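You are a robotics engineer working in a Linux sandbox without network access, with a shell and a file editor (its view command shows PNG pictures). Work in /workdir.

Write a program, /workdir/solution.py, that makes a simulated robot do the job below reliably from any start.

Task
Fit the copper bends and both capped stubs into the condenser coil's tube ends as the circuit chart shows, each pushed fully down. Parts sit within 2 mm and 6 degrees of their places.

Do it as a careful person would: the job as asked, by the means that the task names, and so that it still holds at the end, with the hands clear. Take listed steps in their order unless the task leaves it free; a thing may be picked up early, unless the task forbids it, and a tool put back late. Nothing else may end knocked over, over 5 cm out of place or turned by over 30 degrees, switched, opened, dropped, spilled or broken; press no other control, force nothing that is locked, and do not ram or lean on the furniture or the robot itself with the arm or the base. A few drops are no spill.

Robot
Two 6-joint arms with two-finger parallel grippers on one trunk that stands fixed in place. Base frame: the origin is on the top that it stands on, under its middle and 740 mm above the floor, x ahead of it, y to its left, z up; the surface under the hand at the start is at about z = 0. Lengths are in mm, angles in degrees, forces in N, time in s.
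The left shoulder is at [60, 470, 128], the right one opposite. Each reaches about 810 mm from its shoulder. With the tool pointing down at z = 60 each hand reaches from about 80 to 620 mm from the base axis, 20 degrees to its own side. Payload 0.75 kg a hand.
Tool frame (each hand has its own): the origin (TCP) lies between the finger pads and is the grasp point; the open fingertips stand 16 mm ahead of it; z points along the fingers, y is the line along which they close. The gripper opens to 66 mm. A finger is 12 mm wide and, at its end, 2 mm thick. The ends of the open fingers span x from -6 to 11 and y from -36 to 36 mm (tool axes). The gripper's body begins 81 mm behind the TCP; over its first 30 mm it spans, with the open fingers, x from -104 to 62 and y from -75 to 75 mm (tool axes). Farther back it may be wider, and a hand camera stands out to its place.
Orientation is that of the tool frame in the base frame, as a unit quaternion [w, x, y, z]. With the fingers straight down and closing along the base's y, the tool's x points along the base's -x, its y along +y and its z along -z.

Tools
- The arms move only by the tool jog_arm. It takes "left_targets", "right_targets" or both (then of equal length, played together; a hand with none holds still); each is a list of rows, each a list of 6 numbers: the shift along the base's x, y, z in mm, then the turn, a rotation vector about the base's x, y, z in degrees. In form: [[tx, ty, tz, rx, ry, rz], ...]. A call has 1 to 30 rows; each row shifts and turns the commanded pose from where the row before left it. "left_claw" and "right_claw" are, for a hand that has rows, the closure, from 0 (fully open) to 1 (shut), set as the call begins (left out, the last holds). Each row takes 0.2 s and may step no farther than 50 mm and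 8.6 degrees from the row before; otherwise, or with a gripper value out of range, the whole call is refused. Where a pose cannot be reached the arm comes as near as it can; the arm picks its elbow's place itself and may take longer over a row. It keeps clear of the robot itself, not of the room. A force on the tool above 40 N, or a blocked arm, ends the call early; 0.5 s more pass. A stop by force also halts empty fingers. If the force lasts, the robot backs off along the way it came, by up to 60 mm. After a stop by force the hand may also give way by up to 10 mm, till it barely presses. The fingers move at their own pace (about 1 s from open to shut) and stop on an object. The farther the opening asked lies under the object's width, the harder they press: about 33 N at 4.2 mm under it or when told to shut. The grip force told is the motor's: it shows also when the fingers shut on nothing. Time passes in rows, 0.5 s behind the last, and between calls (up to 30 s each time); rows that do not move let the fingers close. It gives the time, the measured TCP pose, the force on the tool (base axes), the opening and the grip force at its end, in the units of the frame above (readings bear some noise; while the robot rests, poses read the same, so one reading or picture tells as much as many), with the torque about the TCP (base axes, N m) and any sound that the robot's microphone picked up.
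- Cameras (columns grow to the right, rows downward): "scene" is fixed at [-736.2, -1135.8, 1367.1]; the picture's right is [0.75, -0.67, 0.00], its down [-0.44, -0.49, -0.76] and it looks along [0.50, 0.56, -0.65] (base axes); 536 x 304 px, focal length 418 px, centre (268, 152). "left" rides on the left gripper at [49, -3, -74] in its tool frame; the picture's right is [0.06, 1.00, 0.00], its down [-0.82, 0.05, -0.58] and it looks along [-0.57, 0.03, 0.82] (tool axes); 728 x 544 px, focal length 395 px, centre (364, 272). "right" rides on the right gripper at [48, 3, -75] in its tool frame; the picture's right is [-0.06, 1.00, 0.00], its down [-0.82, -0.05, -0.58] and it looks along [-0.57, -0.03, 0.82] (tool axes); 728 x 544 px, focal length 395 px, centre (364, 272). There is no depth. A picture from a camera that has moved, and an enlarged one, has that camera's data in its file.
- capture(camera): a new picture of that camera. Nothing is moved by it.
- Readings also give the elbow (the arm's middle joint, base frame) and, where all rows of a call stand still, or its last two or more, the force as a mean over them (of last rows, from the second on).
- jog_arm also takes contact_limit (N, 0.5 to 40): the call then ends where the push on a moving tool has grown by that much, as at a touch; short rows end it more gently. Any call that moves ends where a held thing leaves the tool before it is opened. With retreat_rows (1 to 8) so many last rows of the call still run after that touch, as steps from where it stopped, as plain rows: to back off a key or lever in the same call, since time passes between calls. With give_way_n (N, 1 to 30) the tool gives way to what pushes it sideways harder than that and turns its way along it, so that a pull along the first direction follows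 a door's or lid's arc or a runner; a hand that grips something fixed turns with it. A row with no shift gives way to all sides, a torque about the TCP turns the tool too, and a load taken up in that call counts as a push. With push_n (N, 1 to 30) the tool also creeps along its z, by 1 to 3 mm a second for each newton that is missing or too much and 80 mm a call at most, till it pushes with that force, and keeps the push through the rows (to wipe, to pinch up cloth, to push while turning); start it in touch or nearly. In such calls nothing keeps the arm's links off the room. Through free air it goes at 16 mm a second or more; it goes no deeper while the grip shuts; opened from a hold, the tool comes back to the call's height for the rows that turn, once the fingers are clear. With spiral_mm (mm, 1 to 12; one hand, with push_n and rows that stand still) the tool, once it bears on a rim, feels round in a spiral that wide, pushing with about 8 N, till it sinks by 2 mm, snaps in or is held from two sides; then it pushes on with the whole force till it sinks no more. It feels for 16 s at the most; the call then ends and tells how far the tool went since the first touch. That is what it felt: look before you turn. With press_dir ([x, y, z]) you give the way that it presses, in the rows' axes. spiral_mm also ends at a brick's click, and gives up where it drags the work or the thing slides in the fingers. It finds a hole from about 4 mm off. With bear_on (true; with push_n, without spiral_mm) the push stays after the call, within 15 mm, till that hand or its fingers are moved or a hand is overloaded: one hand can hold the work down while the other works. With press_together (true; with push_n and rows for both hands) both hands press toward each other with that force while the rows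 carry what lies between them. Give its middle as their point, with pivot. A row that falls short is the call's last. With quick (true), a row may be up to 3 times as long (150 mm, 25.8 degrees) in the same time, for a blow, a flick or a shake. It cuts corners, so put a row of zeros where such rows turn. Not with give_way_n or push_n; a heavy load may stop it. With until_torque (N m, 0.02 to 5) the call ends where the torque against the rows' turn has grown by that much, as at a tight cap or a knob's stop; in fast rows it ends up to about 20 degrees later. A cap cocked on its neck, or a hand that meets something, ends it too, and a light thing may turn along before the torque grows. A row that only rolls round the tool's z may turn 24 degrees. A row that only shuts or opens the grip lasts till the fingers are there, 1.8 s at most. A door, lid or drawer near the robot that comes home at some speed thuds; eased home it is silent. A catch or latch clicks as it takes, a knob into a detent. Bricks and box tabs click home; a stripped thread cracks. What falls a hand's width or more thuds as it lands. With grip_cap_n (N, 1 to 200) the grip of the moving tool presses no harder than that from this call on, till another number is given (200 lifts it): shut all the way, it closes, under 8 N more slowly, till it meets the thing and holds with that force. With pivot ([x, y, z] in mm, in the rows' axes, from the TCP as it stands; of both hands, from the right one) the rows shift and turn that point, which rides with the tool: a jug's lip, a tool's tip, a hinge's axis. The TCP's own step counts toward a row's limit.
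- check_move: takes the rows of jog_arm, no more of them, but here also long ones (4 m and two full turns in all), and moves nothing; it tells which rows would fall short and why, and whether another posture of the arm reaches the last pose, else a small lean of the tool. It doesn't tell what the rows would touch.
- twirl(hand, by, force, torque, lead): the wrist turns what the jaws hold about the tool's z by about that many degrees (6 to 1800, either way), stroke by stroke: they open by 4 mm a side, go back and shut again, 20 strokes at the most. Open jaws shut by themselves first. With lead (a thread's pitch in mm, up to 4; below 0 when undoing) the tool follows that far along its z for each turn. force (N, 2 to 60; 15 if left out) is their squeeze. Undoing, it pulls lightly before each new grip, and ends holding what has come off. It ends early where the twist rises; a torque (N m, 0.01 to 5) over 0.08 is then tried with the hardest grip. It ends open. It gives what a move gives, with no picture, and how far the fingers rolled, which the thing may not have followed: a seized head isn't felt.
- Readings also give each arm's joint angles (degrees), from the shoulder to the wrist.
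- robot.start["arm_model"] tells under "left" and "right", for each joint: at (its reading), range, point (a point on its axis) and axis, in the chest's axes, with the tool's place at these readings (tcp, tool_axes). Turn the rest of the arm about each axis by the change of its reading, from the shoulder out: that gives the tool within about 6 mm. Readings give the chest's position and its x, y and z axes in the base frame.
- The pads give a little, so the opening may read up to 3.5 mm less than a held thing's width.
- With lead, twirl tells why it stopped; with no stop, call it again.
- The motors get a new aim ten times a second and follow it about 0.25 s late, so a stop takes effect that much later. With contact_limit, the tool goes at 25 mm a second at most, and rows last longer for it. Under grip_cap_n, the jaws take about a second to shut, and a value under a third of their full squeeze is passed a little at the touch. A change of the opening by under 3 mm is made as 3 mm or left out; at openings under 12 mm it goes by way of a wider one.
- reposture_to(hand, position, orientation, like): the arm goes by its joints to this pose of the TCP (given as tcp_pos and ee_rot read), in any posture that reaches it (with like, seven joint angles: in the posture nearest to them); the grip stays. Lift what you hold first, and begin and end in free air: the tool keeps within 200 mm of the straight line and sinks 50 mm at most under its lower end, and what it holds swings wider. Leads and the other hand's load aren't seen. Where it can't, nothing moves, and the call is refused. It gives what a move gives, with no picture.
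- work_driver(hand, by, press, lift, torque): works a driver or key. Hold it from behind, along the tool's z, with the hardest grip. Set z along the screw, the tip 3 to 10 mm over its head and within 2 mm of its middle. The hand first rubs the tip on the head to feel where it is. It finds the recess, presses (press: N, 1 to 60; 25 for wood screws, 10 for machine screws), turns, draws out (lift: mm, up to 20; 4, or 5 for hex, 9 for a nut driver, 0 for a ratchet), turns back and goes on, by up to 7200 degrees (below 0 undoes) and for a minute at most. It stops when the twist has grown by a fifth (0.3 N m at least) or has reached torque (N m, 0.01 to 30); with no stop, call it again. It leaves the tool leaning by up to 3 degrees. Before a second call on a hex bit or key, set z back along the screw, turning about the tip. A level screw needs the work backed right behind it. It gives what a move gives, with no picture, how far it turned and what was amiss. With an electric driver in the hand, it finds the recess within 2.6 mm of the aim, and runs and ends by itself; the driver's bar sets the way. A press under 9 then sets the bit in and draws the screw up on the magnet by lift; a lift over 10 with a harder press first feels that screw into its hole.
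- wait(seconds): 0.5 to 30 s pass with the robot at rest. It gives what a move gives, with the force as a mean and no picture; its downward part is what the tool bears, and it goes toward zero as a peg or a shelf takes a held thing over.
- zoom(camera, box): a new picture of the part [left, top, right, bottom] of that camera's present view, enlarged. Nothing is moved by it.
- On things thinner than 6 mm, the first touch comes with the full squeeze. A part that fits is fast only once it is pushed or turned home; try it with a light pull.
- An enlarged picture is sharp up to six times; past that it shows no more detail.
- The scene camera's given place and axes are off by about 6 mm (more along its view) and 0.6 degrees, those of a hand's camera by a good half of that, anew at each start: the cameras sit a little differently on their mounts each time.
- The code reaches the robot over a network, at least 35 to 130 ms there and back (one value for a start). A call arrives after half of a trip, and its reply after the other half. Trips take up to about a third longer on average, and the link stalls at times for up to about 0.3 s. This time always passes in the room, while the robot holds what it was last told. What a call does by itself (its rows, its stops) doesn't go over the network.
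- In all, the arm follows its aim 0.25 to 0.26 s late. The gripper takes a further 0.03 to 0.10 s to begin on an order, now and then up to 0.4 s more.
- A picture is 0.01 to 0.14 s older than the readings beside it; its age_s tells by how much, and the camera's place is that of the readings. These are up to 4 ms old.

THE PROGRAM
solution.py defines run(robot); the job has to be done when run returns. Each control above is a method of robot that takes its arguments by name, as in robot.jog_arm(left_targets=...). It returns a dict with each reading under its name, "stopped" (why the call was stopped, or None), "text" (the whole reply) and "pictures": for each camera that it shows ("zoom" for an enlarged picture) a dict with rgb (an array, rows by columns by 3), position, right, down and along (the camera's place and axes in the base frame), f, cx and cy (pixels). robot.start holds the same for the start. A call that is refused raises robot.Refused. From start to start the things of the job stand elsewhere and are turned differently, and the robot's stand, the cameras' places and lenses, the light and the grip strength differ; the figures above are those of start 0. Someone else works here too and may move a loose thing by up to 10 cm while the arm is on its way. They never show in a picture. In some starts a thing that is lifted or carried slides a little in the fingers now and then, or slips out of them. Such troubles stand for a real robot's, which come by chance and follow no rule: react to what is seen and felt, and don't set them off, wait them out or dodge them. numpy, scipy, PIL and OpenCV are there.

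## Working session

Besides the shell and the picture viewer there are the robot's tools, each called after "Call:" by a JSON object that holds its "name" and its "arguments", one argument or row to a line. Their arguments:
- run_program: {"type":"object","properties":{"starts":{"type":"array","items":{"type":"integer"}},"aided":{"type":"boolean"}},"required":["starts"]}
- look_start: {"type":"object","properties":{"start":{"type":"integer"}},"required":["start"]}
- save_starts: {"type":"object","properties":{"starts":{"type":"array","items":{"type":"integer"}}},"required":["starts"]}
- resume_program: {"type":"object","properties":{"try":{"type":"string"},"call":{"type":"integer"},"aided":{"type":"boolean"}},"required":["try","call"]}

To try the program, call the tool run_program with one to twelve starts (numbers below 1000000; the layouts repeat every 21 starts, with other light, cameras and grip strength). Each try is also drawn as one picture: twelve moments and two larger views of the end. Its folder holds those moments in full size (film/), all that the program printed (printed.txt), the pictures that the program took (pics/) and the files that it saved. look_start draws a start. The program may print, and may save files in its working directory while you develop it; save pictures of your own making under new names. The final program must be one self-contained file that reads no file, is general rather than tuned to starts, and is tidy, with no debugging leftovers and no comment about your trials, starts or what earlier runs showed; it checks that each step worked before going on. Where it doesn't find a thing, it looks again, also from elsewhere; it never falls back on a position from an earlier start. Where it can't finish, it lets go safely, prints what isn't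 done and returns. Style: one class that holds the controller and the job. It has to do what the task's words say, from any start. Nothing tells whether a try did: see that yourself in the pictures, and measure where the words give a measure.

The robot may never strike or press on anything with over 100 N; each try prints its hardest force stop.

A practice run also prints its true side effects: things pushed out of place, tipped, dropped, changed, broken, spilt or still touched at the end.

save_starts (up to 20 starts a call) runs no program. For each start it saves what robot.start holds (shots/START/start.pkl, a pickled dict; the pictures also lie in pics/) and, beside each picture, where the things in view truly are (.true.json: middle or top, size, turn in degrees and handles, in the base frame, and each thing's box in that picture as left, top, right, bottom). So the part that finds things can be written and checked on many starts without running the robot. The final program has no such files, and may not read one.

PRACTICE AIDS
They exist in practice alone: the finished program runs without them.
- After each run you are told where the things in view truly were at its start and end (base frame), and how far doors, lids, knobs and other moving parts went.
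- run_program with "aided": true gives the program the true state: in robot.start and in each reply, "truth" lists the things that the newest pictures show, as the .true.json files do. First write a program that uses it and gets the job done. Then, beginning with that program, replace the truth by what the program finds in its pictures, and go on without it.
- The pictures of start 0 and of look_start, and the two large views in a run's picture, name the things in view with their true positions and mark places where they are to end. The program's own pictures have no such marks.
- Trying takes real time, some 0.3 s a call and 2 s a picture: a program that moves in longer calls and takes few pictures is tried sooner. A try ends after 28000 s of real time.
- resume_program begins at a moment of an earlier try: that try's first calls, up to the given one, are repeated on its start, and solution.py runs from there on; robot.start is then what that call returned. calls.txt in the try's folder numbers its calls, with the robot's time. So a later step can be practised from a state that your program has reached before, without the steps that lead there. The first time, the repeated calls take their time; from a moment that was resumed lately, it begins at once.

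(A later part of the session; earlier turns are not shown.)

Call:
{"name": "run_program", "arguments": {
  "starts": [1,24],
  "aided": true
}}

```text
start 1: the program ran to its end; ended at 904 s after 522 calls; force stops 0; side effects: none; picture: runs/012_start1/film.png
truly, at the start (base frame, mm): short copper bend middle [217.0, 246.0, 22.0], turned 120.0 degrees; short copper bend middle [233.0, 177.0, 22.0], turned 95.0 degrees; short copper bend middle [127.0, 345.0, 6.0], turned -62.0 degrees; short copper bend middle [50.0, 240.0, 22.0], turned -131.0 degrees; short copper bend middle [-1.0, -304.0, 22.0], turned -33.0 degrees; short copper bend middle [215.0, -29.0, 22.0], turned -58.0 degrees; short copper bend middle [139.0, 76.0, 32.0], turned -105.0 degrees; short copper bend middle [213.0, -96.0, 22.0], turned -37.0 degrees; tall copper crossover middle [164.0, -258.0, 43.0], turned -90.0 degrees; blue outlet stub middle [116.0, 260.0, 42.0], turned -90.0 degrees; red inlet stub middle [116.0, -260.0, 42.0], turned -90.0 degrees; circuit chart middle [481.0, -458.0, 133.0], turned -107.0 degrees
truly, at the end (base frame, mm): short copper bend middle [297.0, 105.0, 147.0], turned 90.0 degrees; short copper bend middle [280.0, 38.0, 147.0], turned 30.0 degrees; short copper bend middle [280.0, 152.0, 147.0], turned -150.0 degrees; short copper bend middle [263.0, 86.0, 147.0], turned -90.0 degrees; short copper bend middle [280.0, -153.0, 147.0], turned -150.0 degrees; short copper bend middle [296.0, -86.0, 147.0], turned -90.0 degrees; short copper bend middle [280.0, -19.0, 147.0], turned -30.0 degrees; short copper bend middle [264.0, -105.0, 147.0], turned -90.0 degrees; tall copper crossover middle [280.0, -19.0, 158.0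], turned -120.0 degrees; blue outlet stub middle [263.0, 181.0, 157.0], turned 150.0 degrees; red inlet stub middle [297.0, -181.0, 157.0], turned 30.0 degrees; circuit chart middle [481.0, -458.0, 133.0], turned -107.0 degrees; leaflet middle [478.0, 455.0, 133.0], turned -74.0 degrees

start 24: the program ran to its end; ended at 1049 s after 635 calls; force stops 2, the hardest at 42 N; side effects: none; picture: runs/012_start24/film.png
truly, at the start (base frame, mm): short copper bend middle [248.0, 395.0, 22.0], turned 2.0 degrees; short copper bend middle [207.0, 3.0, 22.0], turned 177.0 degrees; short copper bend middle [219.0, 91.0, 6.0], turned 23.0 degrees; short copper bend middle [63.0, -173.0, 6.0], turned 131.0 degrees; short copper bend middle [215.0, -215.0, 22.0], turned -50.0 degrees; short copper bend middle [60.0, 98.0, 22.0], turned 179.0 degrees; short copper bend middle [213.0, -387.0, 22.0], turned -144.0 degrees; short copper bend middle [188.0, -129.0, 27.0], turned 63.0 degrees; tall copper crossover middle [164.0, -258.0, 43.0], turned -90.0 degrees; blue outlet stub middle [116.0, 260.0, 42.0], turned -90.0 degrees; red inlet stub middle [116.0, -260.0, 42.0], turned -90.0 degrees; leaflet middle [484.0, 451.0, 133.0], turned -76.0 degrees; circuit chart middle [469.0, -467.0, 133.0], turned -111.0 degrees
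truly, at the end (base frame, mm): short copper bend middle [280.0, 153.0, 147.0], turned 30.0 degrees; short copper bend middle [264.0, 86.0, 147.0], turned -90.0 degrees; short copper bend middle [280.0, -153.0, 147.0], turned -150.0 degrees; short copper bend middle [280.0, -19.0, 147.0], turned 150.0 degrees; short copper bend middle [297.0, -86.0, 147.0], turned 90.0 degrees; short copper bend middle [296.0, 105.0, 147.0], turned -90.0 degrees; short copper bend middle [263.0, -105.0, 147.0], turned -90.0 degrees; short copper bend middle [280.0, 38.0, 147.0], turned 30.0 degrees; tall copper crossover middle [280.0, -19.0, 158.0], turned -120.0 degrees; blue outlet stub middle [263.0, 181.0, 157.0], turned 149.0 degrees; red inlet stub middle [296.0, -181.0, 157.0], turned 30.0 degrees; circuit chart middle [469.0, -467.0, 133.0], turned -111.0 degrees; leaflet middle [484.0, 451.0, 133.0], turned -76.0 degrees
```

```bash
cd /workdir; cat runs/012_start1/log.txt | grep -v "^.*survey" | cut -c1-230
```

```text
27 59s bearings True 10 [272.2, 1.5, 137.0] [1.1, -1.1, 1.1, -2.5, 0.9, -1.1, 0.8, 0.4, 0.0, 0.3, -0.1, -0.1] [-1.2, -1.0, 0.8, 3.9, 1.2, -1.3, 0.4, -0.3, -0.0, 0.1, -0.3, 0.0]
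41 86s inspect True short[119.2, 347.4, 4.8]y118t90 v41 n4 [(200, 0.99)] best[(199, 1.0)] TRUE[127.0, 345.0, 6.0]y-62t91
41 86s plan (10, 1) 25.0 left g4.1 w13 direct=False 1s
49 103s pick True short[119.9, 345.7, 5.3]y118t90 v44 n1 [(154, 0.97)] best[(154, 0.97)] w 12.8 [-1.1, -1.3, -1.5, -0.1, -0.3, 0.1]
50 103s  hold True [2.3, 2.3, -0.2, -0.3, 0.6, 2.2] v50 n5 [(116, 0.94)] best[(118, 0.96)] short[119.6, 348.4, 44.7]y116t90 TRUE[126.0, 347.0, 46.0]y-65t91
52 107s  hold True [-0.1, -0.1, -0.1, 0.7, -1.2, -0.3] v52 n5 [(117, 0.96)] best[(117, 0.96)] short[194.9, 373.8, 46.0]y61t92 TRUE[202.0, 373.0, 46.0]y-120t93
54 111s  press 3 from [176.1, 386.7, 11.7] to [175.9, 387.4, 8.0] F [0.8, -0.4, 5.7] w 12.8
57 115s put_down short[194.5, 376.6, 7.5]y60t91
61 118s inspect True short[193.2, 374.4, 4.2]y61t90 v61 n4 [(191, 0.99)] best[(197, 0.99)] TRUE[201.0, 376.0, 6.0]y-120t91
61 118s plan (10, 1) 24.8 left g4.0 w13 direct=False 2s
70 134s pick True short[193.4, 376.3, 5.7]y60t90 v64 n1 [(140, 0.98)] best[(140, 0.98)] w 11.5 [1.3, 0.0, -0.4, 0.0, 0.4, -0.1]
71 134s  hold True [-0.4, 0.3, -2.2, 1.7, 6.2, 1.8] v71 n36 [(66, 0.84)] best[(68, 0.86)] short[192.1, 376.5, 44.4]y58t97 TRUE[200.0, 376.0, 46.0]y-122t91
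73 137s  hold True [0.0, 0.1, 1.6, -2.4, -5.3, -0.6] v73 n36 [(64, 0.84)] best[(69, 0.91)] short[218.6, 354.0, 45.5]y61t85 TRUE[226.0, 352.0, 46.0]y-120t84
76 143s  press 3 from [199.4, 364.4, 14.2] to [204.4, 361.0, 11.4] F [0.0, -0.3, 3.7] w 11.5
79 147s put_down short[223.0, 350.2, 12.0]y60t89
83 150s inspect True short[221.4, 347.2, 6.0]y59t90 v83 n4 [(202, 1.0)] best[(202, 1.0)] TRUE[229.0, 348.0, 6.0]y-121t91
83 150s plan (10, 1) 10.1 left g2.5 w51 direct=False 4s
94 169s pick True short[221.6, 347.3, 6.4]y59t92 v86 n1 [(201, 0.92)] best[(201, 0.92)] w 49.6 [-0.9, -2.7, 0.5, -0.0, -0.3, 0.4]
95 169s  hold True [1.3, 3.0, -0.4, -1.5, -0.1, -0.2] v95 n36 [(176, 0.93)] best[(176, 0.94)] short[215.5, 348.3, 42.7]y58t93 TRUE[223.0, 348.0, 41.0]y-122t92
97 180s  hold True [0.1, 0.0, -0.4, 1.2, 1.4, 0.9] v97 n36 [(157, 0.84)] best[(169, 0.89)] short[262.0, 349.2, 62.8]y-2t2 TRUE[268.0, 349.0, 61.0]y178t4
99 185s  press 3 from [261.7, 351.9, 5.6] to [262.1, 352.1, 2.5] F [1.0, 0.8, 9.6] w 49.6
102 189s put_down short[262.3, 352.3, 24.0]y0t1
107 195s inspect True short[259.0, 349.8, 21.6]y0t0 v107 n3 [(143, 0.97)] best[(146, 0.99)] TRUE[267.0, 351.0, 22.0]y-180t0
107 195s plan (10, 1) 0.3 left g0.0 w13 direct=True 0s
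115 209s pick True short[259.9, 352.5, 20.9]y0t1 v110 n1 [(114, 0.96)] best[(114, 0.96)] w 11.1 [0.3, -0.6, -0.3, 0.1, 0.1, -0.0]
118 214s  hold True [-0.7, 0.1, -1.1, 0.9, 0.2, -0.0] v118 n5 [(79, 0.95)] best[(81, 0.96)] short[277.2, 153.1, 183.0]y30t1 TRUE[285.0, 151.0, 183.0]y-150t3
124 223s  push False [-0.2, -0.3, 18.3] 5N[2.2, -3.0, 11.2]F8
126 224s  hold True [1.0, 0.6, -0.6, -1.0, 1.8, 0.3] v126 n5 [(81, 0.98)] best[(81, 1.0)] short[270.5, 151.8, 179.6]y30t2 TRUE[278.0, 150.0, 179.0]y-150t0
130 231s  push True [-0.4, -0.2, 18.7] 5N[1.5, 0.2, -1.3]F9 10N[3.1, 0.4, -2.7]F14
131 231s  proud 0.77 v131 n3 [(38, 0.99)] best[(55, 1.0)] TRUE[280.0, 152.0, 147.0]y-149t1
134 235s insert True (10, 1)
135 235s  proud 0.3 v135 n3 [(75, 0.96)] best[(94, 0.97)] TRUE[280.0, 152.0, 147.0]y-149t0
142 248s  press 8 from [271.7, 152.9, 181.7] to [273.7, 150.7, 169.0] F [3.4, -6.4, 10.9] w 0.0
143 250s  press 22 from [273.7, 150.7, 169.0] to [275.1, 148.6, 169.3] F [-0.4, 0.4, 24.0] w 0.0
149 256s  proud 1.31 v149 n3 [(74, 0.98)] best[(104, 0.98)] TRUE[280.0, 152.0, 147.0]y-150t0
153 265s  press 8 from [271.3, 153.0, 182.3] to [272.8, 151.2, 168.6] F [2.9, -4.2, 15.1] w 0.0
154 267s  press 22 from [272.8, 151.2, 168.6] to [273.9, 149.3, 168.7] F [1.6, -3.3, 26.8] w 0.0
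160 273s  proud 0.44 v160 n3 [(72, 0.92)] best[(108, 0.95)] TRUE[280.0, 152.0, 147.0]y-150t0
164 279s inspect True short[209.7, 247.1, 21.5]y-60t0 v164 n3 [(139, 0.95)] best[(141, 0.97)] TRUE[217.0, 246.0, 22.0]y120t0
164 279s plan (11, 12) 3.8 left g2.0 w13 direct=True 0s
171 293s pick True short[210.2, 247.5, 21.6]y-60t0 v167 n1 [(133, 1.0)] best[(133, 1.0)] w 10.9 [-0.9, 0.3, -0.9, -0.5, -0.0, -0.1]
174 298s  hold True [-1.1, 1.0, 0.2, -1.1, -1.2, 0.8] v174 n5 [(78, 0.94)] best[(78, 0.99)] short[291.5, 102.7, 183.3]y-90t1 TRUE[298.0, 102.0, 183.0]y90t0
182 312s  push True [-0.8, -0.2, 18.1] 5N[3.5, -3.0, 10.8]F12 6N[2.5, -1.5, -0.6]F10 10N[2.9, -3.3, -1.5]F14
183 312s  proud 1.02 v183 n3 [(34, 1.0)] best[(39, 1.0)] TRUE[296.0, 105.0, 147.0]y90t1
186 316s insert True (11, 12)
187 316s  proud 0.69 v187 n3 [(71, 0.99)] best[(86, 0.99)] TRUE[297.0, 105.0, 147.0]y90t0
191 324s inspect True short[42.0, 242.0, 19.6]y49t0 v191 n3 [(137, 0.97)] best[(137, 0.97)] TRUE[50.0, 240.0, 22.0]y-131t0
191 324s plan (2, 3) 0.9 left g0.0 w13 direct=True 0s
198 337s pick True short[43.4, 240.5, 19.5]y49t0 v194 n1 [(106, 0.91)] best[(106, 0.91)] w 9.4 [0.6, 2.3, -1.2, -0.4, 0.1, -0.4]
201 341s  hold True [0.6, -1.9, -2.0, 0.5, 0.5, -2.3] v201 n36 [(70, 0.87)] best[(70, 0.87)] short[254.2, 83.5, 181.6]y92t2 TRUE[261.0, 83.0, 182.0]y-91t2
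208 361s  push True [-0.3, 0.1, 16.9] 5N[3.3, 0.0, 7.8]F10 6N[2.5, 2.0, 5.0]F14 7N[3.0, 1.9, 3.9]F14 10N[0.7, -2.5, -2.9]F17 10N[0.8, -2.5, -2.9]F12
209 361s  proud 1.25 v209 n3 [(34, 0.93)] best[(56, 0.97)] TRUE[262.0, 86.0, 147.0]y-90t4
212 365s insert True (2, 3)
213 365s  proud 1.37 v213 n3 [(49, 0.91)] best[(73, 0.95)] TRUE[264.0, 86.0, 147.0]y-90t0
220 378s  press 8 from [255.4, 86.3, 182.3] to [256.0, 84.2, 168.4] F [4.0, -7.5, 13.5] w 0.0
221 380s  press 22 from [256.0, 84.2, 168.4] to [256.4, 84.0, 168.3] F [-1.0, 0.0, 27.3] w 0.0
227 386s  proud 0.73 v227 n3 [(74, 0.92)] best[(108, 0.94)] TRUE[263.0, 86.0, 147.0]y-90t0
237 404s inspect True short[226.0, 177.8, 22.1]y-85t0 v237 n3 [(134, 0.91)] best[(136, 0.93)] TRUE[233.0, 177.0, 22.0]y95t0
237 404s plan (13, 4) 13.8 left g2.5 w51 direct=False 3s
250 429s pick True short[226.2, 179.1, 21.1]y-85t0 v241 n1 [(149, 0.95)] best[(149, 0.95)] w 49.1 [1.0, 2.0, 0.6, -0.5, 0.2, 0.6]
251 429s  hold True [2.5, -1.9, -0.3, 0.2, -0.4, 0.2] v251 n32 [(119, 0.87)] best[(128, 0.96)] short[232.7, 182.9, 62.6]y-85t1 TRUE[238.0, 181.0, 62.0]y94t1
254 446s  hold True [-0.2, -0.0, 0.4, -0.2, -0.1, -0.1] v254 n5 [(131, 0.99)] best[(134, 1.0)] short[278.9, 326.9, 62.8]y-180t3 TRUE[284.0, 327.0, 61.0]y-1t4
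257 452s  press 3 from [285.0, 331.6, 6.6] to [284.8, 331.5, 2.1] F [0.3, 1.3, 6.9] w 49.1
260 455s put_down short[284.6, 331.6, 23.6]y180t1
264 461s inspect True short[280.5, 333.0, 22.3]y-0t1 v264 n3 [(143, 0.99)] best[(144, 0.99)] TRUE[289.0, 333.0, 22.0]y0t0
264 461s plan (13, 4) 0.3 left g0.0 w13 direct=True 0s
273 476s pick True short[281.4, 333.0, 22.5]y0t0 v267 n1 [(113, 0.99)] best[(113, 0.99)] w 11.3 [0.0, 1.6, 0.4, -0.3, -0.1, -0.3]
276 482s  hold True [-0.5, 0.1, -0.6, -2.4, 1.1, 0.6] v276 n5 [(78, 0.99)] best[(80, 1.0)] short[276.3, 36.2, 179.1]y30t4 TRUE[283.0, 35.0, 179.0]y30t4
282 492s  push True [-0.0, 0.1, 19.1] 5N[1.4, -0.7, 0.3]F11 10N[1.6, -1.0, 0.3]F14
283 492s  proud 0.49 v283 n3 [(45, 0.98)] best[(63, 0.98)] TRUE[280.0, 38.0, 147.0]y30t0
286 496s insert True (13, 4)
287 496s  proud -0.13 v287 n3 [(77, 0.96)] best[(93, 0.96)] TRUE[280.0, 38.0, 147.0]y30t0
291 500s inspect True short[132.4, 77.4, 30.5]y75t0 v291 n3 [(144, 0.99)] best[(144, 0.99)] TRUE[139.0, 76.0, 32.0]y-105t0
291 500s plan (5, 15) 0.6 left g0.0 w13 direct=True 0s
298 514s pick True short[132.5, 76.4, 31.6]y75t0 v294 n1 [(115, 1.0)] best[(115, 1.0)] w 11.3 [0.5, -0.5, -0.2, -0.0, 0.1, 0.1]
301 518s  hold True [0.5, 1.0, -0.7, -0.8, -0.9, -0.1] v301 n5 [(79, 0.97)] best[(81, 1.0)] short[273.2, -23.4, 182.5]y150t3 TRUE[281.0, -24.0, 182.0]y-30t3
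307 531s  push True [-0.1, -0.4, 19.3] 5N[1.0, -1.2, 9.6]F7 6N[1.4, -1.8, 0.4]F14 10N[1.4, -1.8, 0.4]F13
308 531s  proud 0.81 v308 n3 [(46, 0.98)] best[(64, 0.94)] TRUE[280.0, -19.0, 147.0]y-30t0
311 535s insert True (5, 15)
312 535s  proud 0.81 v312 n3 [(73, 0.91)] best[(94, 0.92)] TRUE[280.0, -19.0, 147.0]y-30t0
316 540s inspect True short[208.1, -27.9, 21.4]y123t0 v316 n3 [(133, 0.96)] best[(137, 0.98)] TRUE[215.0, -29.0, 22.0]y-58t0
316 540s plan (16, 17) 9.8 right g3.1 w13 direct=False 3s
330 572s pick True short[209.6, -29.9, 19.8]y122t0 v320 n1 [(142, 0.98)] best[(142, 0.98)] w 10.1 [-1.3, -1.3, -1.9, 0.2, -0.4, -0.0]
331 572s  hold True [0.4, -3.6, -0.4, 6.3, 0.9, -0.4] v331 n36 [(57, 0.97)] best[(60, 0.97)] short[208.5, -26.7, 57.5]y124t6 TRUE[214.0, -28.0, 59.0]y-56t6
333 579s  hold True [1.4, -1.1, 1.6, 2.0, 6.5, -1.0] v333 n36 [(49, 0.95)] best[(59, 0.95)] short[20.1, -106.6, 71.2]y179t6 TRUE[26.0, -108.0, 75.0]y0t2
335 584s  press 3 from [19.0, -110.1, 8.2] to [19.1, -109.2, -0.8] F [-0.6, 0.8, 7.1] w 9.9
338 588s put_down short[19.2, -109.1, 20.7]y180t0
342 595s inspect True short[16.8, -107.8, 18.4]y0t1 v342 n3 [(140, 0.97)] best[(140, 0.97)] TRUE[23.0, -108.0, 22.0]y0t0
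342 595s plan (16, 17) 0.8 right g0.0 w13 direct=True 0s
352 613s pick True short[16.6, -107.6, 19.5]y0t0 v345 n1 [(109, 0.93)] best[(109, 0.93)] w 10.9 [2.2, 0.4, 0.1, -0.1, 0.5, 0.2]
355 618s  hold True [1.0, -1.0, -1.9, 0.4, 0.2, -0.2] v355 n5 [(79, 0.95)] best[(79, 0.95)] short[288.9, -82.4, 181.8]y-90t3 TRUE[296.0, -84.0, 181.0]y-90t4
359 626s  push True [0.1, 0.0, 17.9] 5N[1.8, 0.8, 0.8]F10 10N[1.9, 0.9, 0.7]F14
360 626s  proud 0.93 v360 n3 [(33, 0.92)] best[(50, 0.95)] TRUE[297.0, -86.0, 147.0]y-90t0
363 630s insert True (16, 17)
364 630s  proud 0.91 v364 n3 [(69, 0.98)] best[(89, 1.0)] TRUE[296.0, -86.0, 147.0]y-90t0
368 636s inspect True short[206.0, -96.0, 20.7]y-37t0 v368 n3 [(142, 0.97)] best[(143, 0.99)] TRUE[213.0, -96.0, 22.0]y-37t0
368 636s plan (7, 8) 2.4 left g2.0 w13 direct=True 0s
380 661s pick True short[206.1, -95.1, 21.4]y-36t0 v372 n1 [(128, 0.94)] best[(128, 0.94)] w 11.1 [1.8, -0.4, -0.7, -0.0, 0.3, 0.3]
383 666s  hold True [-1.5, 1.7, 0.8, -1.6, -0.8, -0.4] v383 n5 [(82, 0.96)] best[(86, 0.98)] short[256.0, -109.8, 195.7]y-89t2 TRUE[263.0, -111.0, 195.0]y-89t1
388 674s  push True [-0.2, 0.2, 16.8] 5N[0.7, -0.6, 0.5]F8 10N[0.9, -1.3, 0.3]F11
389 674s  proud 0.56 v389 n3 [(47, 1.0)] best[(62, 1.0)] TRUE[263.0, -105.0, 147.0]y-90t2
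392 679s insert True (7, 8)
393 679s  proud 0.58 v393 n3 [(78, 1.0)] best[(97, 0.97)] TRUE[264.0, -105.0, 147.0]y-90t0
399 695s inspect True short[-9.0, -304.5, 19.7]y-33t0 v399 n3 [(168, 0.97)] best[(169, 0.98)] TRUE[-1.0, -304.0, 22.0]y-33t0
399 695s plan (18, 9) 1.5 right g0.8 w13 direct=True 0s
407 708s pick True short[-6.6, -304.6, 17.5]y-33t2 v402 n1 [(92, 0.98)] best[(92, 0.98)] w 10.7 [0.4, 0.3, 0.2, 0.1, 0.5, -0.3]
410 714s  hold True [7.4, -2.5, -4.3, 3.1, 17.4, 0.9] v410 n36 [(65, 0.94)] best[(78, 0.91)] short[270.3, -149.5, 182.1]y-152t19 TRUE[278.0, -151.0, 181.0]y-150t5
417 728s  push True [0.1, 0.1, 17.9] 5N[4.0, 4.0, 10.7]F9 6N[3.3, 0.8, -3.4]F9 10N[2.7, 1.3, -4.3]F14
418 728s  proud 0.58 v418 n3 [(35, 0.84)] best[(56, 0.96)] TRUE[280.0, -153.0, 147.0]y-149t0
421 732s insert True (18, 9)
422 732s  proud 0.03 v422 n3 [(73, 0.95)] best[(95, 0.95)] TRUE[280.0, -153.0, 147.0]y-150t0
426 738s inspect True cross[157.1, -257.0, 40.9]y90t0 v426 n3 [(175, 0.9)] best[(180, 0.9)] TRUE[164.0, -258.0, 43.0]y-90t0
426 738s plan (14, 6) 0.7 right g0.0 w13 direct=True 0s
436 753s pick True cross[157.3, -255.9, 41.0]y90t0 v429 n1 [(141, 0.93)] best[(141, 0.93)] w 10.9 [0.2, 1.2, 0.9, -0.5, 0.0, -0.1]
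439 759s  hold True [0.6, -1.3, -1.7, 0.2, 0.8, 0.0] v439 n5 [(106, 0.95)] best[(106, 0.95)] cross[276.0, -16.4, 184.3]y59t3 TRUE[283.0, -18.0, 185.0]y-121t2
446 769s  push True [-0.8, 0.7, 18.0] 5N[1.5, 1.7, -0.3]F9 10N[1.8, 2.0, -0.4]F15
447 769s  proud -0.2 v447 n3 [(77, 0.95)] best[(85, 0.98)] TRUE[280.0, -19.0, 147.0]y-30t0 TRUE[280.0, -19.0, 158.0]y-120t1
450 773s insert True (14, 6)
451 773s  proud -0.47 v451 n3 [(103, 0.99)] best[(120, 0.98)] TRUE[280.0, -19.0, 147.0]y-30t0 TRUE[280.0, -19.0, 158.0]y-120t0
456 785s inspect True blue [108.2, 260.1, 40.8]y0t0 v456 n1 [(93, 0.94)] best[(93, 0.94)] TRUE[116.0, 260.0, 42.0]y-90t0
456 785s plan (0,) 0.2 left g0.0 w16 direct=True 0s
463 798s pick True blue [107.8, 260.0, 41.1]y-0t0 v459 n1 [(92, 0.88)] best[(92, 0.88)] w 14.1 [1.0, 0.9, -3.5, -1.0, 0.6, 0.2]
466 809s  coil False None [(44, 1.0)]
467 809s  hold True [2.3, -0.5, -1.1, 0.6, 1.9, 0.1] v467 n5 [(77, 0.93)] best[(79, 0.95)] blue [254.9, 176.8, 192.3]y-120t3 TRUE[263.0, 176.0, 192.0]y150t3
471 816s  push True [-0.4, 0.5, 18.1] 5N[0.3, 0.3, 0.8]F4 10N[1.0, 0.1, 0.0]F16
472 816s  proud 0.4 v472 n3 [(43, 0.9)] best[(62, 0.96)] TRUE[263.0, 181.0, 157.0]y150t1
475 820s insert True (0,)
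476 820s  proud 0.16 v476 n3 [(78, 1.0)] best[(95, 1.0)] TRUE[263.0, 181.0, 157.0]y150t0
483 834s  press 8 from [254.6, 181.9, 202.4] to [256.1, 182.1, 189.5] F [0.4, 2.0, 9.5] w 0.0
484 837s  press 22 from [256.1, 182.1, 189.5] to [257.9, 180.6, 189.3] F [0.3, 0.1, 25.8] w 0.0
490 843s  proud 0.55 v490 n3 [(58, 1.0)] best[(71, 1.0)] TRUE[263.0, 181.0, 157.0]y150t0
495 854s inspect True red s[108.4, -259.1, 40.2]y-0t0 v495 n1 [(87, 0.89)] best[(87, 0.89)] TRUE[116.0, -260.0, 42.0]y-90t0
495 854s plan (19,) 0.2 right g0.0 w16 direct=True 0s
503 868s pick True red s[108.2, -259.4, 40.9]y0t0 v498 n1 [(96, 0.88)] best[(96, 0.88)] w 14.1 [0.4, -0.3, -1.4, 0.2, 0.4, -0.5]
506 880s  coil False None [(32, 1.0)]
507 880s  hold True [1.7, -0.7, -0.7, 0.3, 1.5, -0.2] v507 n14 [(80, 0.91)] best[(83, 0.95)] red s[287.8, -174.4, 190.2]y120t4 TRUE[297.0, -175.0, 190.0]y30t4
511 887s  push False [-0.5, -0.5, 18.6] 5N[1.4, 2.1, 11.1]F4
513 888s  hold True [0.1, 0.2, -0.1, -0.2, 0.1, 0.1] v513 n36 [(80, 0.91)] best[(80, 0.91)] red s[288.2, -179.0, 192.3]y120t0 TRUE[297.0, -180.0, 192.0]y30t0
516 895s  push True [-0.0, -0.5, 17.9] 5N[0.1, -0.7, 0.2]F17 10N[0.0, -0.7, 0.2]F11
517 895s  proud 0.8 v517 n3 [(45, 0.88)] best[(59, 0.87)] TRUE[280.0, -153.0, 147.0]y-150t0 TRUE[297.0, -180.0, 157.0]y30t1
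520 899s insert True (19,)
521 899s  proud 0.11 v521 n3 [(79, 0.98)] best[(95, 0.98)] TRUE[280.0, -153.0, 147.0]y-150t0 TRUE[297.0, -181.0, 157.0]y30t0
522 904s END []
```

```bash
cd /workdir; cat runs/012_start24/log.txt | grep -vE "survey|inspect True|pick True|insert True" | cut -c1-230
```

```text
27 56s bearings True 10 [283.4, -0.5, 137.0] [-0.2, 0.8, -0.6, 0.4, -0.2, -4.8, -0.3, -0.2, -0.1, 0.0, 0.1, -0.0] [0.2, 0.5, -0.3, -1.1, -0.2, -3.9, -0.1, 0.0, -0.2, -0.3, -0.1, -0.0]
41 82s plan (10, 1) 0.3 left g0.0 w13 direct=True 0s
52 100s  hold True [0.3, -0.6, -0.1, 1.4, -0.1, -0.3] v52 n36 [(75, 0.9)] best[(79, 0.98)] short[287.8, 150.3, 182.9]y30t1 TRUE[284.0, 151.0, 182.0]y30t1
61 118s  push True [0.7, 0.1, 20.8] 5N[1.3, -2.9, 8.8]F7 6N[0.1, -0.8, 7.3]F16 7N[1.4, -0.7, -3.7]F12 10N[2.0, -1.4, -3.8]F14
62 118s  proud 1.03 v62 n3 [(34, 0.97)] best[(53, 0.91)] TRUE[280.0, 152.0, 147.0]y30t0
66 122s  proud 0.78 v66 n3 [(72, 0.94)] best[(89, 0.95)] TRUE[280.0, 153.0, 147.0]y30t0
71 132s  press 8 from [284.3, 151.5, 182.2] to [283.8, 151.3, 168.3] F [4.5, -5.8, 12.6] w 0.0
72 135s  press 22 from [283.8, 151.3, 168.3] to [285.2, 148.9, 168.3] F [1.9, -3.2, 27.6] w 0.0
78 141s  proud -0.01 v78 n3 [(64, 0.95)] best[(96, 0.98)] TRUE[280.0, 153.0, 147.0]y30t0
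82 146s plan (11, 12) 0.4 left g0.0 w13 direct=True 0s
93 167s  hold True [0.4, -0.1, -0.1, -0.7, -0.5, 0.0] v93 n5 [(78, 0.96)] best[(78, 0.96)] short[301.0, 98.8, 184.1]y-90t2 TRUE[298.0, 99.0, 184.0]y-90t1
100 178s  push True [-0.3, 0.8, 19.2] 5N[-0.6, -0.1, 0.5]F15 10N[-0.6, -0.1, 0.5]F11
101 178s  proud 0.93 v101 n3 [(35, 0.97)] best[(53, 0.92)] TRUE[296.0, 105.0, 147.0]y-90t0
105 182s  proud 0.93 v105 n3 [(70, 0.95)] best[(85, 0.94)] TRUE[296.0, 105.0, 147.0]y-90t0
109 186s plan (2, 3) inf None 2s
113 192s plan (2, 3) 33.1 left g5.5 w13 direct=False 2s
124 STOP stopped in row 2 (left hand): the force on the tool passed its limit at 42 N (the readings are from after the stop); the commanded pose is now the mea
124 214s  REACH FAILED left [207.7, 103.4, 16.3] [-1.8, -1.1, 4.2, -0.3, -0.3, -0.3]
126 217s pick False short[219.8, 88.9, 6.7]y-157t92 v117 n1 [(144, 0.91)] best[(144, 0.91)] w 22.7 False
130 223s plan (2, 3) 0.7 left g0.0 w13 direct=True 0s
147 248s  hold True [-0.1, -0.3, 0.1, 1.8, -0.5, 0.7] v147 n5 [(78, 0.99)] best[(80, 1.0)] short[266.3, 78.8, 195.2]y89t4 TRUE[263.0, 78.0, 194.0]y-91t4
154 259s  push True [0.2, -0.5, 18.8] 5N[-0.2, -0.5, 0.4]F5 10N[-0.1, -0.9, 0.3]F14
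155 259s  proud 1.25 v155 n3 [(28, 0.93)] best[(49, 0.91)] TRUE[263.0, 86.0, 147.0]y-90t0
159 263s  proud 1.8 v159 n3 [(63, 0.94)] best[(84, 0.95)] TRUE[263.0, 86.0, 147.0]y-90t0
164 278s  press 8 from [266.6, 86.1, 182.5] to [266.6, 86.4, 168.5] F [3.2, -7.5, 11.2] w 0.0
165 280s  press 22 from [266.6, 86.4, 168.5] to [267.3, 86.1, 168.6] F [0.2, -0.8, 27.2] w 0.0
171 286s  proud 1.67 v171 n3 [(57, 0.97)] best[(87, 1.0)] TRUE[264.0, 86.0, 147.0]y-90t0
176 294s  press 8 from [266.8, 84.6, 182.5] to [266.7, 85.2, 168.9] F [2.8, -8.0, 11.4] w 0.0
177 296s  press 22 from [266.7, 85.2, 168.9] to [267.4, 85.0, 169.0] F [-0.2, -0.5, 26.7] w 0.0
183 302s  proud 2.13 v183 n3 [(57, 0.97)] best[(83, 0.94)] TRUE[264.0, 86.0, 147.0]y-90t0
187 310s  press 8 from [266.1, 85.4, 182.1] to [265.5, 86.2, 168.5] F [4.4, -7.6, 9.9] w 0.0
188 312s  press 22 from [265.5, 86.2, 168.5] to [265.9, 85.9, 168.5] F [0.2, 0.0, 27.3] w 0.0
194 318s  proud 1.47 v194 n3 [(54, 0.91)] best[(86, 0.95)] TRUE[264.0, 86.0, 147.0]y-90t0
198 325s  press 8 from [267.2, 85.7, 181.5] to [266.8, 86.2, 168.4] F [4.2, -7.8, 9.3] w 0.0
199 328s  press 22 from [266.8, 86.2, 168.4] to [266.7, 86.1, 168.3] F [-0.6, -0.4, 27.8] w 0.0
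205 333s  proud 1.18 v205 n3 [(59, 1.0)] best[(89, 1.0)] TRUE[264.0, 86.0, 147.0]y-90t0
210 342s  press 8 from [266.2, 84.7, 183.2] to [266.7, 83.1, 168.5] F [3.1, -8.8, 10.4] w 0.0
211 344s  press 22 from [266.7, 83.1, 168.5] to [266.6, 82.9, 168.5] F [-1.8, -0.6, 26.9] w 0.0
217 350s  proud 1.14 v217 n3 [(57, 0.97)] best[(85, 0.93)] TRUE[264.0, 86.0, 147.0]y-90t0
232 383s plan (13, 4) inf None 2s
236 387s plan (13, 4) inf None 2s
241 400s plan (13, 4) 2.6 right g2.0 w13 direct=True 0s
251 417s  hold True [-0.1, 0.2, -0.2, 0.1, -0.4, -0.2] v251 n5 [(81, 0.95)] best[(81, 0.96)] short[284.4, 41.1, 181.0]y31t2 TRUE[281.0, 41.0, 180.0]y31t2
256 426s  push True [-0.3, 0.6, 17.4] 5N[-0.4, 2.2, 1.2]F7 10N[-0.4, 2.7, 1.2]F11
257 426s  proud 1.04 v257 n3 [(44, 0.98)] best[(60, 0.98)] TRUE[280.0, 39.0, 147.0]y29t2
261 430s  proud 1.17 v261 n3 [(61, 0.77)] best[(95, 0.97)] TRUE[280.0, 38.0, 147.0]y29t0
267 446s  press 8 from [283.4, 36.8, 181.7] to [283.5, 35.7, 168.7] F [6.3, -10.6, 9.0] w 0.0
268 449s  press 22 from [283.5, 35.7, 168.7] to [283.9, 34.2, 168.9] F [2.5, -4.4, 27.2] w 0.0
274 454s  proud 0.22 v274 n3 [(77, 0.97)] best[(116, 1.0)] TRUE[280.0, 38.0, 147.0]y30t0
279 465s inspect False short[76.4, -159.0, 24.7]y150t15 v279 n4 [None] best[(28, 0.35)] TRUE[63.0, -173.0, 6.0]y131t91
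283 468s plan (5, 15) 12.8 right g4.0 w51 direct=False 3s
293 486s  hold True [0.4, 1.0, -0.2, -0.4, 0.0, -0.3] v293 n5 [(113, 0.95)] best[(117, 0.97)] short[66.0, -171.5, 48.3]y-49t91 TRUE[65.0, -173.0, 46.0]y131t91
295 493s  hold True [1.7, -0.0, 1.6, -3.1, 3.4, 2.8] v295 n5 [(113, 0.99)] best[(113, 0.99)] short[30.7, -219.7, 62.7]y54t4 TRUE[30.0, -221.0, 61.0]y-125t4
297 497s  press 3 from [30.5, -218.6, 4.4] to [30.4, -219.0, 1.4] F [0.0, -1.5, 7.7] w 49.4
300 501s put_down short[30.3, -218.9, 22.9]y59t1
304 505s plan (5, 15) 1.2 right g0.0 w13 direct=True 0s
317 526s  hold True [0.1, 0.7, -0.7, -0.6, -0.2, 0.2] v317 n5 [(83, 1.0)] best[(83, 1.0)] short[282.7, -15.1, 179.3]y-30t2 TRUE[279.0, -14.0, 178.0]y150t1
323 535s  push True [-0.1, 0.4, 18.2] 5N[-0.0, -0.2, 1.1]F8 10N[0.2, 0.1, 1.1]F12
324 535s  proud 0.96 v324 n3 [(45, 1.0)] best[(65, 1.0)] TRUE[280.0, -20.0, 147.0]y150t2
328 539s  proud 0.66 v328 n3 [(79, 0.98)] best[(98, 0.99)] TRUE[280.0, -19.0, 147.0]y150t0
332 544s plan (16, 17) 3.9 right g2.0 w13 direct=True 0s
344 568s  hold True [-0.4, 2.2, 0.2, -4.0, -0.4, 0.6] v344 n5 [(86, 1.0)] best[(86, 1.0)] short[300.4, -81.5, 182.7]y91t7 TRUE[297.0, -81.0, 182.0]y91t7
348 575s  push False [-0.4, 0.1, 18.8] 5N[2.1, 3.0, 11.6]F10
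350 577s  hold True [0.5, 0.5, -0.3, -0.8, 1.0, -0.0] v350 n5 [(84, 0.98)] best[(84, 0.98)] short[299.5, -85.4, 177.1]y90t0 TRUE[297.0, -85.0, 177.0]y90t1
354 583s  push True [-0.0, -0.4, 18.0] 5N[-0.3, 0.5, 0.6]F10 10N[-0.3, 0.6, 0.7]F14
355 583s  proud 0.59 v355 n3 [(35, 0.93)] best[(51, 0.94)] TRUE[297.0, -86.0, 147.0]y90t0
359 587s  proud 0.73 v359 n3 [(51, 0.89)] best[(71, 0.89)] TRUE[297.0, -86.0, 147.0]y90t0
364 597s plan (7, 8) inf None 2s
368 602s plan (7, 8) inf None 2s
373 614s plan (7, 8) 1.6 right g0.8 w13 direct=True 0s
384 632s  hold True [2.0, 0.8, -1.4, -0.0, 3.2, -0.1] v384 n36 [(38, 0.8)] best[(64, 0.91)] short[268.2, -104.2, 180.4]y-90t4 TRUE[265.0, -104.0, 180.0]y-90t2
390 645s  push True [0.6, 0.2, 18.9] 5N[-0.8, 0.8, 6.4]F4 6N[0.6, 1.9, -0.3]F3 10N[0.0, 2.1, -1.9]F16
391 645s  proud 1.42 v391 n3 [(37, 0.97)] best[(55, 0.96)] TRUE[264.0, -105.0, 147.0]y-90t0
395 649s  proud 0.43 v395 n3 [(76, 0.97)] best[(93, 0.97)] TRUE[263.0, -105.0, 147.0]y-90t0
400 659s plan (18, 9) 33.6 left g5.5 w13 direct=False 2s
409 STOP stopped in row 2 (left hand): the force on the tool passed its limit at 40 N (the readings are from after the stop); the commanded pose is now the mea
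409 678s  REACH FAILED left [208.3, 103.4, 16.4] [-1.0, -0.7, 4.1, -0.3, -0.3, -0.2]
411 680s pick False short[220.3, 88.8, 6.9]y-157t92 v403 n1 [(158, 0.96)] best[(158, 0.96)] w 23.0 False
414 684s inspect False short[220.3, 88.8, 6.9]y-157t92 v414 n0 [] best[] TRUE[219.0, 91.0, 6.0]y23t91
421 695s plan (18, 9) 29.2 left g5.6 w13 direct=False 2s
430 709s  hold True [0.2, -1.4, 6.6, 6.4, -7.0, -3.4] v430 n36 [(85, 0.65)] best[(91, 0.7)] short[218.0, 93.0, 33.9]y-152t83 TRUE[216.0, 96.0, 31.0]y26t70
432 715s  hold True [-2.0, -1.2, 5.9, 9.5, 5.8, 5.3] v432 n5 [(112, 0.92)] best[(123, 0.98)] short[37.1, 108.8, 51.9]y119t82 TRUE[36.0, 110.0, 50.0]y-61t78
435 720s  press 3 from [12.6, 99.6, 14.2] to [12.9, 95.7, 9.2] F [0.6, 1.9, 7.2] w 12.7
438 724s put_down short[31.5, 106.4, 9.0]y120t91
442 728s plan (18, 9) 8.9 left g2.5 w51 direct=False 4s
451 746s  REACH FAILED left [31.1, 106.0, 18.3] [3.1, -1.3, 1.5, -0.1, 0.1, 0.8]
453 749s pick False short[33.4, 107.3, 7.7]y119t92 v445 n1 [(154, 0.98)] best[(154, 0.98)] w 62.9 False
457 752s plan (18, 9) 9.7 left g2.5 w51 direct=False 4s
469 771s  hold True [-2.8, 1.9, 2.3, -1.2, 0.3, -1.2] v469 n32 [(112, 0.93)] best[(113, 0.97)] short[22.9, 111.2, 40.4]y116t90 TRUE[23.0, 112.0, 39.0]y-63t90
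471 781s  hold True [-0.0, 0.1, -0.1, -0.3, -0.1, 0.0] v471 n5 [(112, 0.97)] best[(112, 0.97)] short[12.2, 109.4, 62.3]y88t2 TRUE[12.0, 112.0, 60.0]y-92t2
474 786s  press 3 from [11.1, 109.5, 5.8] to [9.6, 107.8, 2.7] F [-1.8, -0.4, 7.3] w 49.4
477 790s put_down short[9.8, 108.0, 24.2]y90t1
481 796s plan (18, 9) 2.5 right g0.0 w13 direct=True 0s
499 832s  hold True [0.6, 0.1, -0.6, -0.1, 2.1, -0.1] v499 n5 [(81, 0.98)] best[(81, 0.98)] short[283.1, -145.2, 199.1]y30t2 TRUE[280.0, -145.0, 198.0]y-150t1
502 838s  push True [0.1, -0.1, 18.3] 5N[1.1, 1.2, 0.7]F10 10N[1.4, 1.5, 0.6]F12
503 838s  proud 1.04 v503 n3 [(39, 0.81)] best[(66, 1.0)] TRUE[280.0, -152.0, 147.0]y-150t0
507 843s  proud 0.93 v507 n3 [(77, 0.98)] best[(92, 0.97)] TRUE[280.0, -153.0, 147.0]y-150t0
511 848s plan (14, 6) 0.7 right g0.0 w13 direct=True 0s
521 STOP stopped in row 5 (right hand): the held thing left the tool; the commanded pose is now the measured one
521 863s insert False (14, 6)
521 863s DROPPED at [166.3, -256.9, 50.8]
525 869s after drop missing 0
529 872s plan (14, 6) 0.7 right g0.0 w13 direct=True 0s
539 890s  hold True [0.6, 0.1, -2.5, 0.5, 0.9, 0.3] v539 n5 [(100, 0.96)] best[(102, 0.98)] cross[283.7, -17.1, 187.9]y-120t3 TRUE[280.0, -17.0, 188.0]y-120t2
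542 897s  push True [-0.1, 0.4, 18.9] 5N[0.5, 1.7, 1.0]F6 10N[1.1, 3.2, 0.5]F12
543 897s  proud 0.2 v543 n3 [(70, 0.98)] best[(82, 0.98)] TRUE[280.0, -19.0, 147.0]y150t0 TRUE[280.0, -19.0, 158.0]y-120t0
547 901s  proud 0.29 v547 n3 [(103, 0.99)] best[(121, 0.98)] TRUE[280.0, -19.0, 147.0]y150t0 TRUE[280.0, -19.0, 158.0]y-120t0
552 912s plan (0,) 0.2 left g0.0 w16 direct=True 0s
564 936s  hold True [-0.2, -0.3, 0.3, -0.5, 1.3, -0.5] v564 n14 [(79, 0.91)] best[(81, 0.93)] blue [268.2, 176.0, 194.0]y-119t3 TRUE[264.0, 176.0, 194.0]y150t3
568 944s  push True [-0.7, 0.1, 18.6] 5N[-0.4, 0.1, 0.8]F3 10N[-0.2, -0.4, 0.0]F14
569 944s  proud 0.6 v569 n3 [(47, 0.95)] best[(66, 0.92)] TRUE[263.0, 181.0, 157.0]y149t1
573 948s  proud 0.25 v573 n3 [(80, 1.0)] best[(97, 0.99)] TRUE[263.0, 181.0, 157.0]y149t0
577 955s  press 8 from [267.6, 180.2, 203.8] to [267.5, 180.3, 189.3] F [4.0, -6.1, 11.9] w 0.0
578 957s  press 22 from [267.5, 180.3, 189.3] to [269.4, 179.4, 189.8] F [0.8, -0.6, 25.9] w 0.0
584 963s  proud 1.1 v584 n3 [(65, 0.92)] best[(79, 0.92)] TRUE[263.0, 181.0, 157.0]y148t0
589 971s  press 8 from [267.7, 179.8, 204.5] to [270.2, 177.4, 189.1] F [3.4, -2.7, 15.0] w 0.0
590 973s  press 22 from [270.2, 177.4, 189.1] to [273.6, 176.3, 188.9] F [2.5, -2.0, 27.6] w 0.0
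596 980s  proud 1.04 v596 n3 [(68, 0.97)] best[(85, 1.0)] TRUE[263.0, 181.0, 157.0]y149t0
601 989s  press 8 from [267.7, 180.2, 202.7] to [267.9, 180.7, 189.3] F [3.7, -4.4, 12.4] w 0.0
602 991s  press 22 from [267.9, 180.7, 189.3] to [270.6, 179.2, 189.2] F [2.0, -2.0, 28.4] w 0.0
608 997s  proud 1.0 v608 n3 [(69, 0.97)] best[(83, 0.97)] TRUE[263.0, 181.0, 157.0]y149t0
613 1008s plan (19,) 0.2 right g0.0 w16 direct=True 0s
624 1033s  coil False None [(36, 1.0)]
625 1033s  hold True [0.6, 0.2, 0.1, -0.5, 1.5, -0.1] v625 n14 [(78, 0.89)] best[(83, 0.95)] red s[300.7, -178.8, 191.7]y119t3 TRUE[297.0, -177.0, 191.0]y29t3
629 1040s  push True [-0.0, 0.6, 17.7] 5N[0.3, -0.5, 0.6]F7 10N[0.9, -0.1, 0.5]F13
630 1040s  proud 0.87 v630 n3 [(44, 0.95)] best[(63, 0.99)] TRUE[296.0, -181.0, 157.0]y30t1
634 1044s  proud 0.22 v634 n3 [(79, 1.0)] best[(95, 1.0)] TRUE[296.0, -181.0, 157.0]y30t0
635 1049s END [(2, 3)]
```

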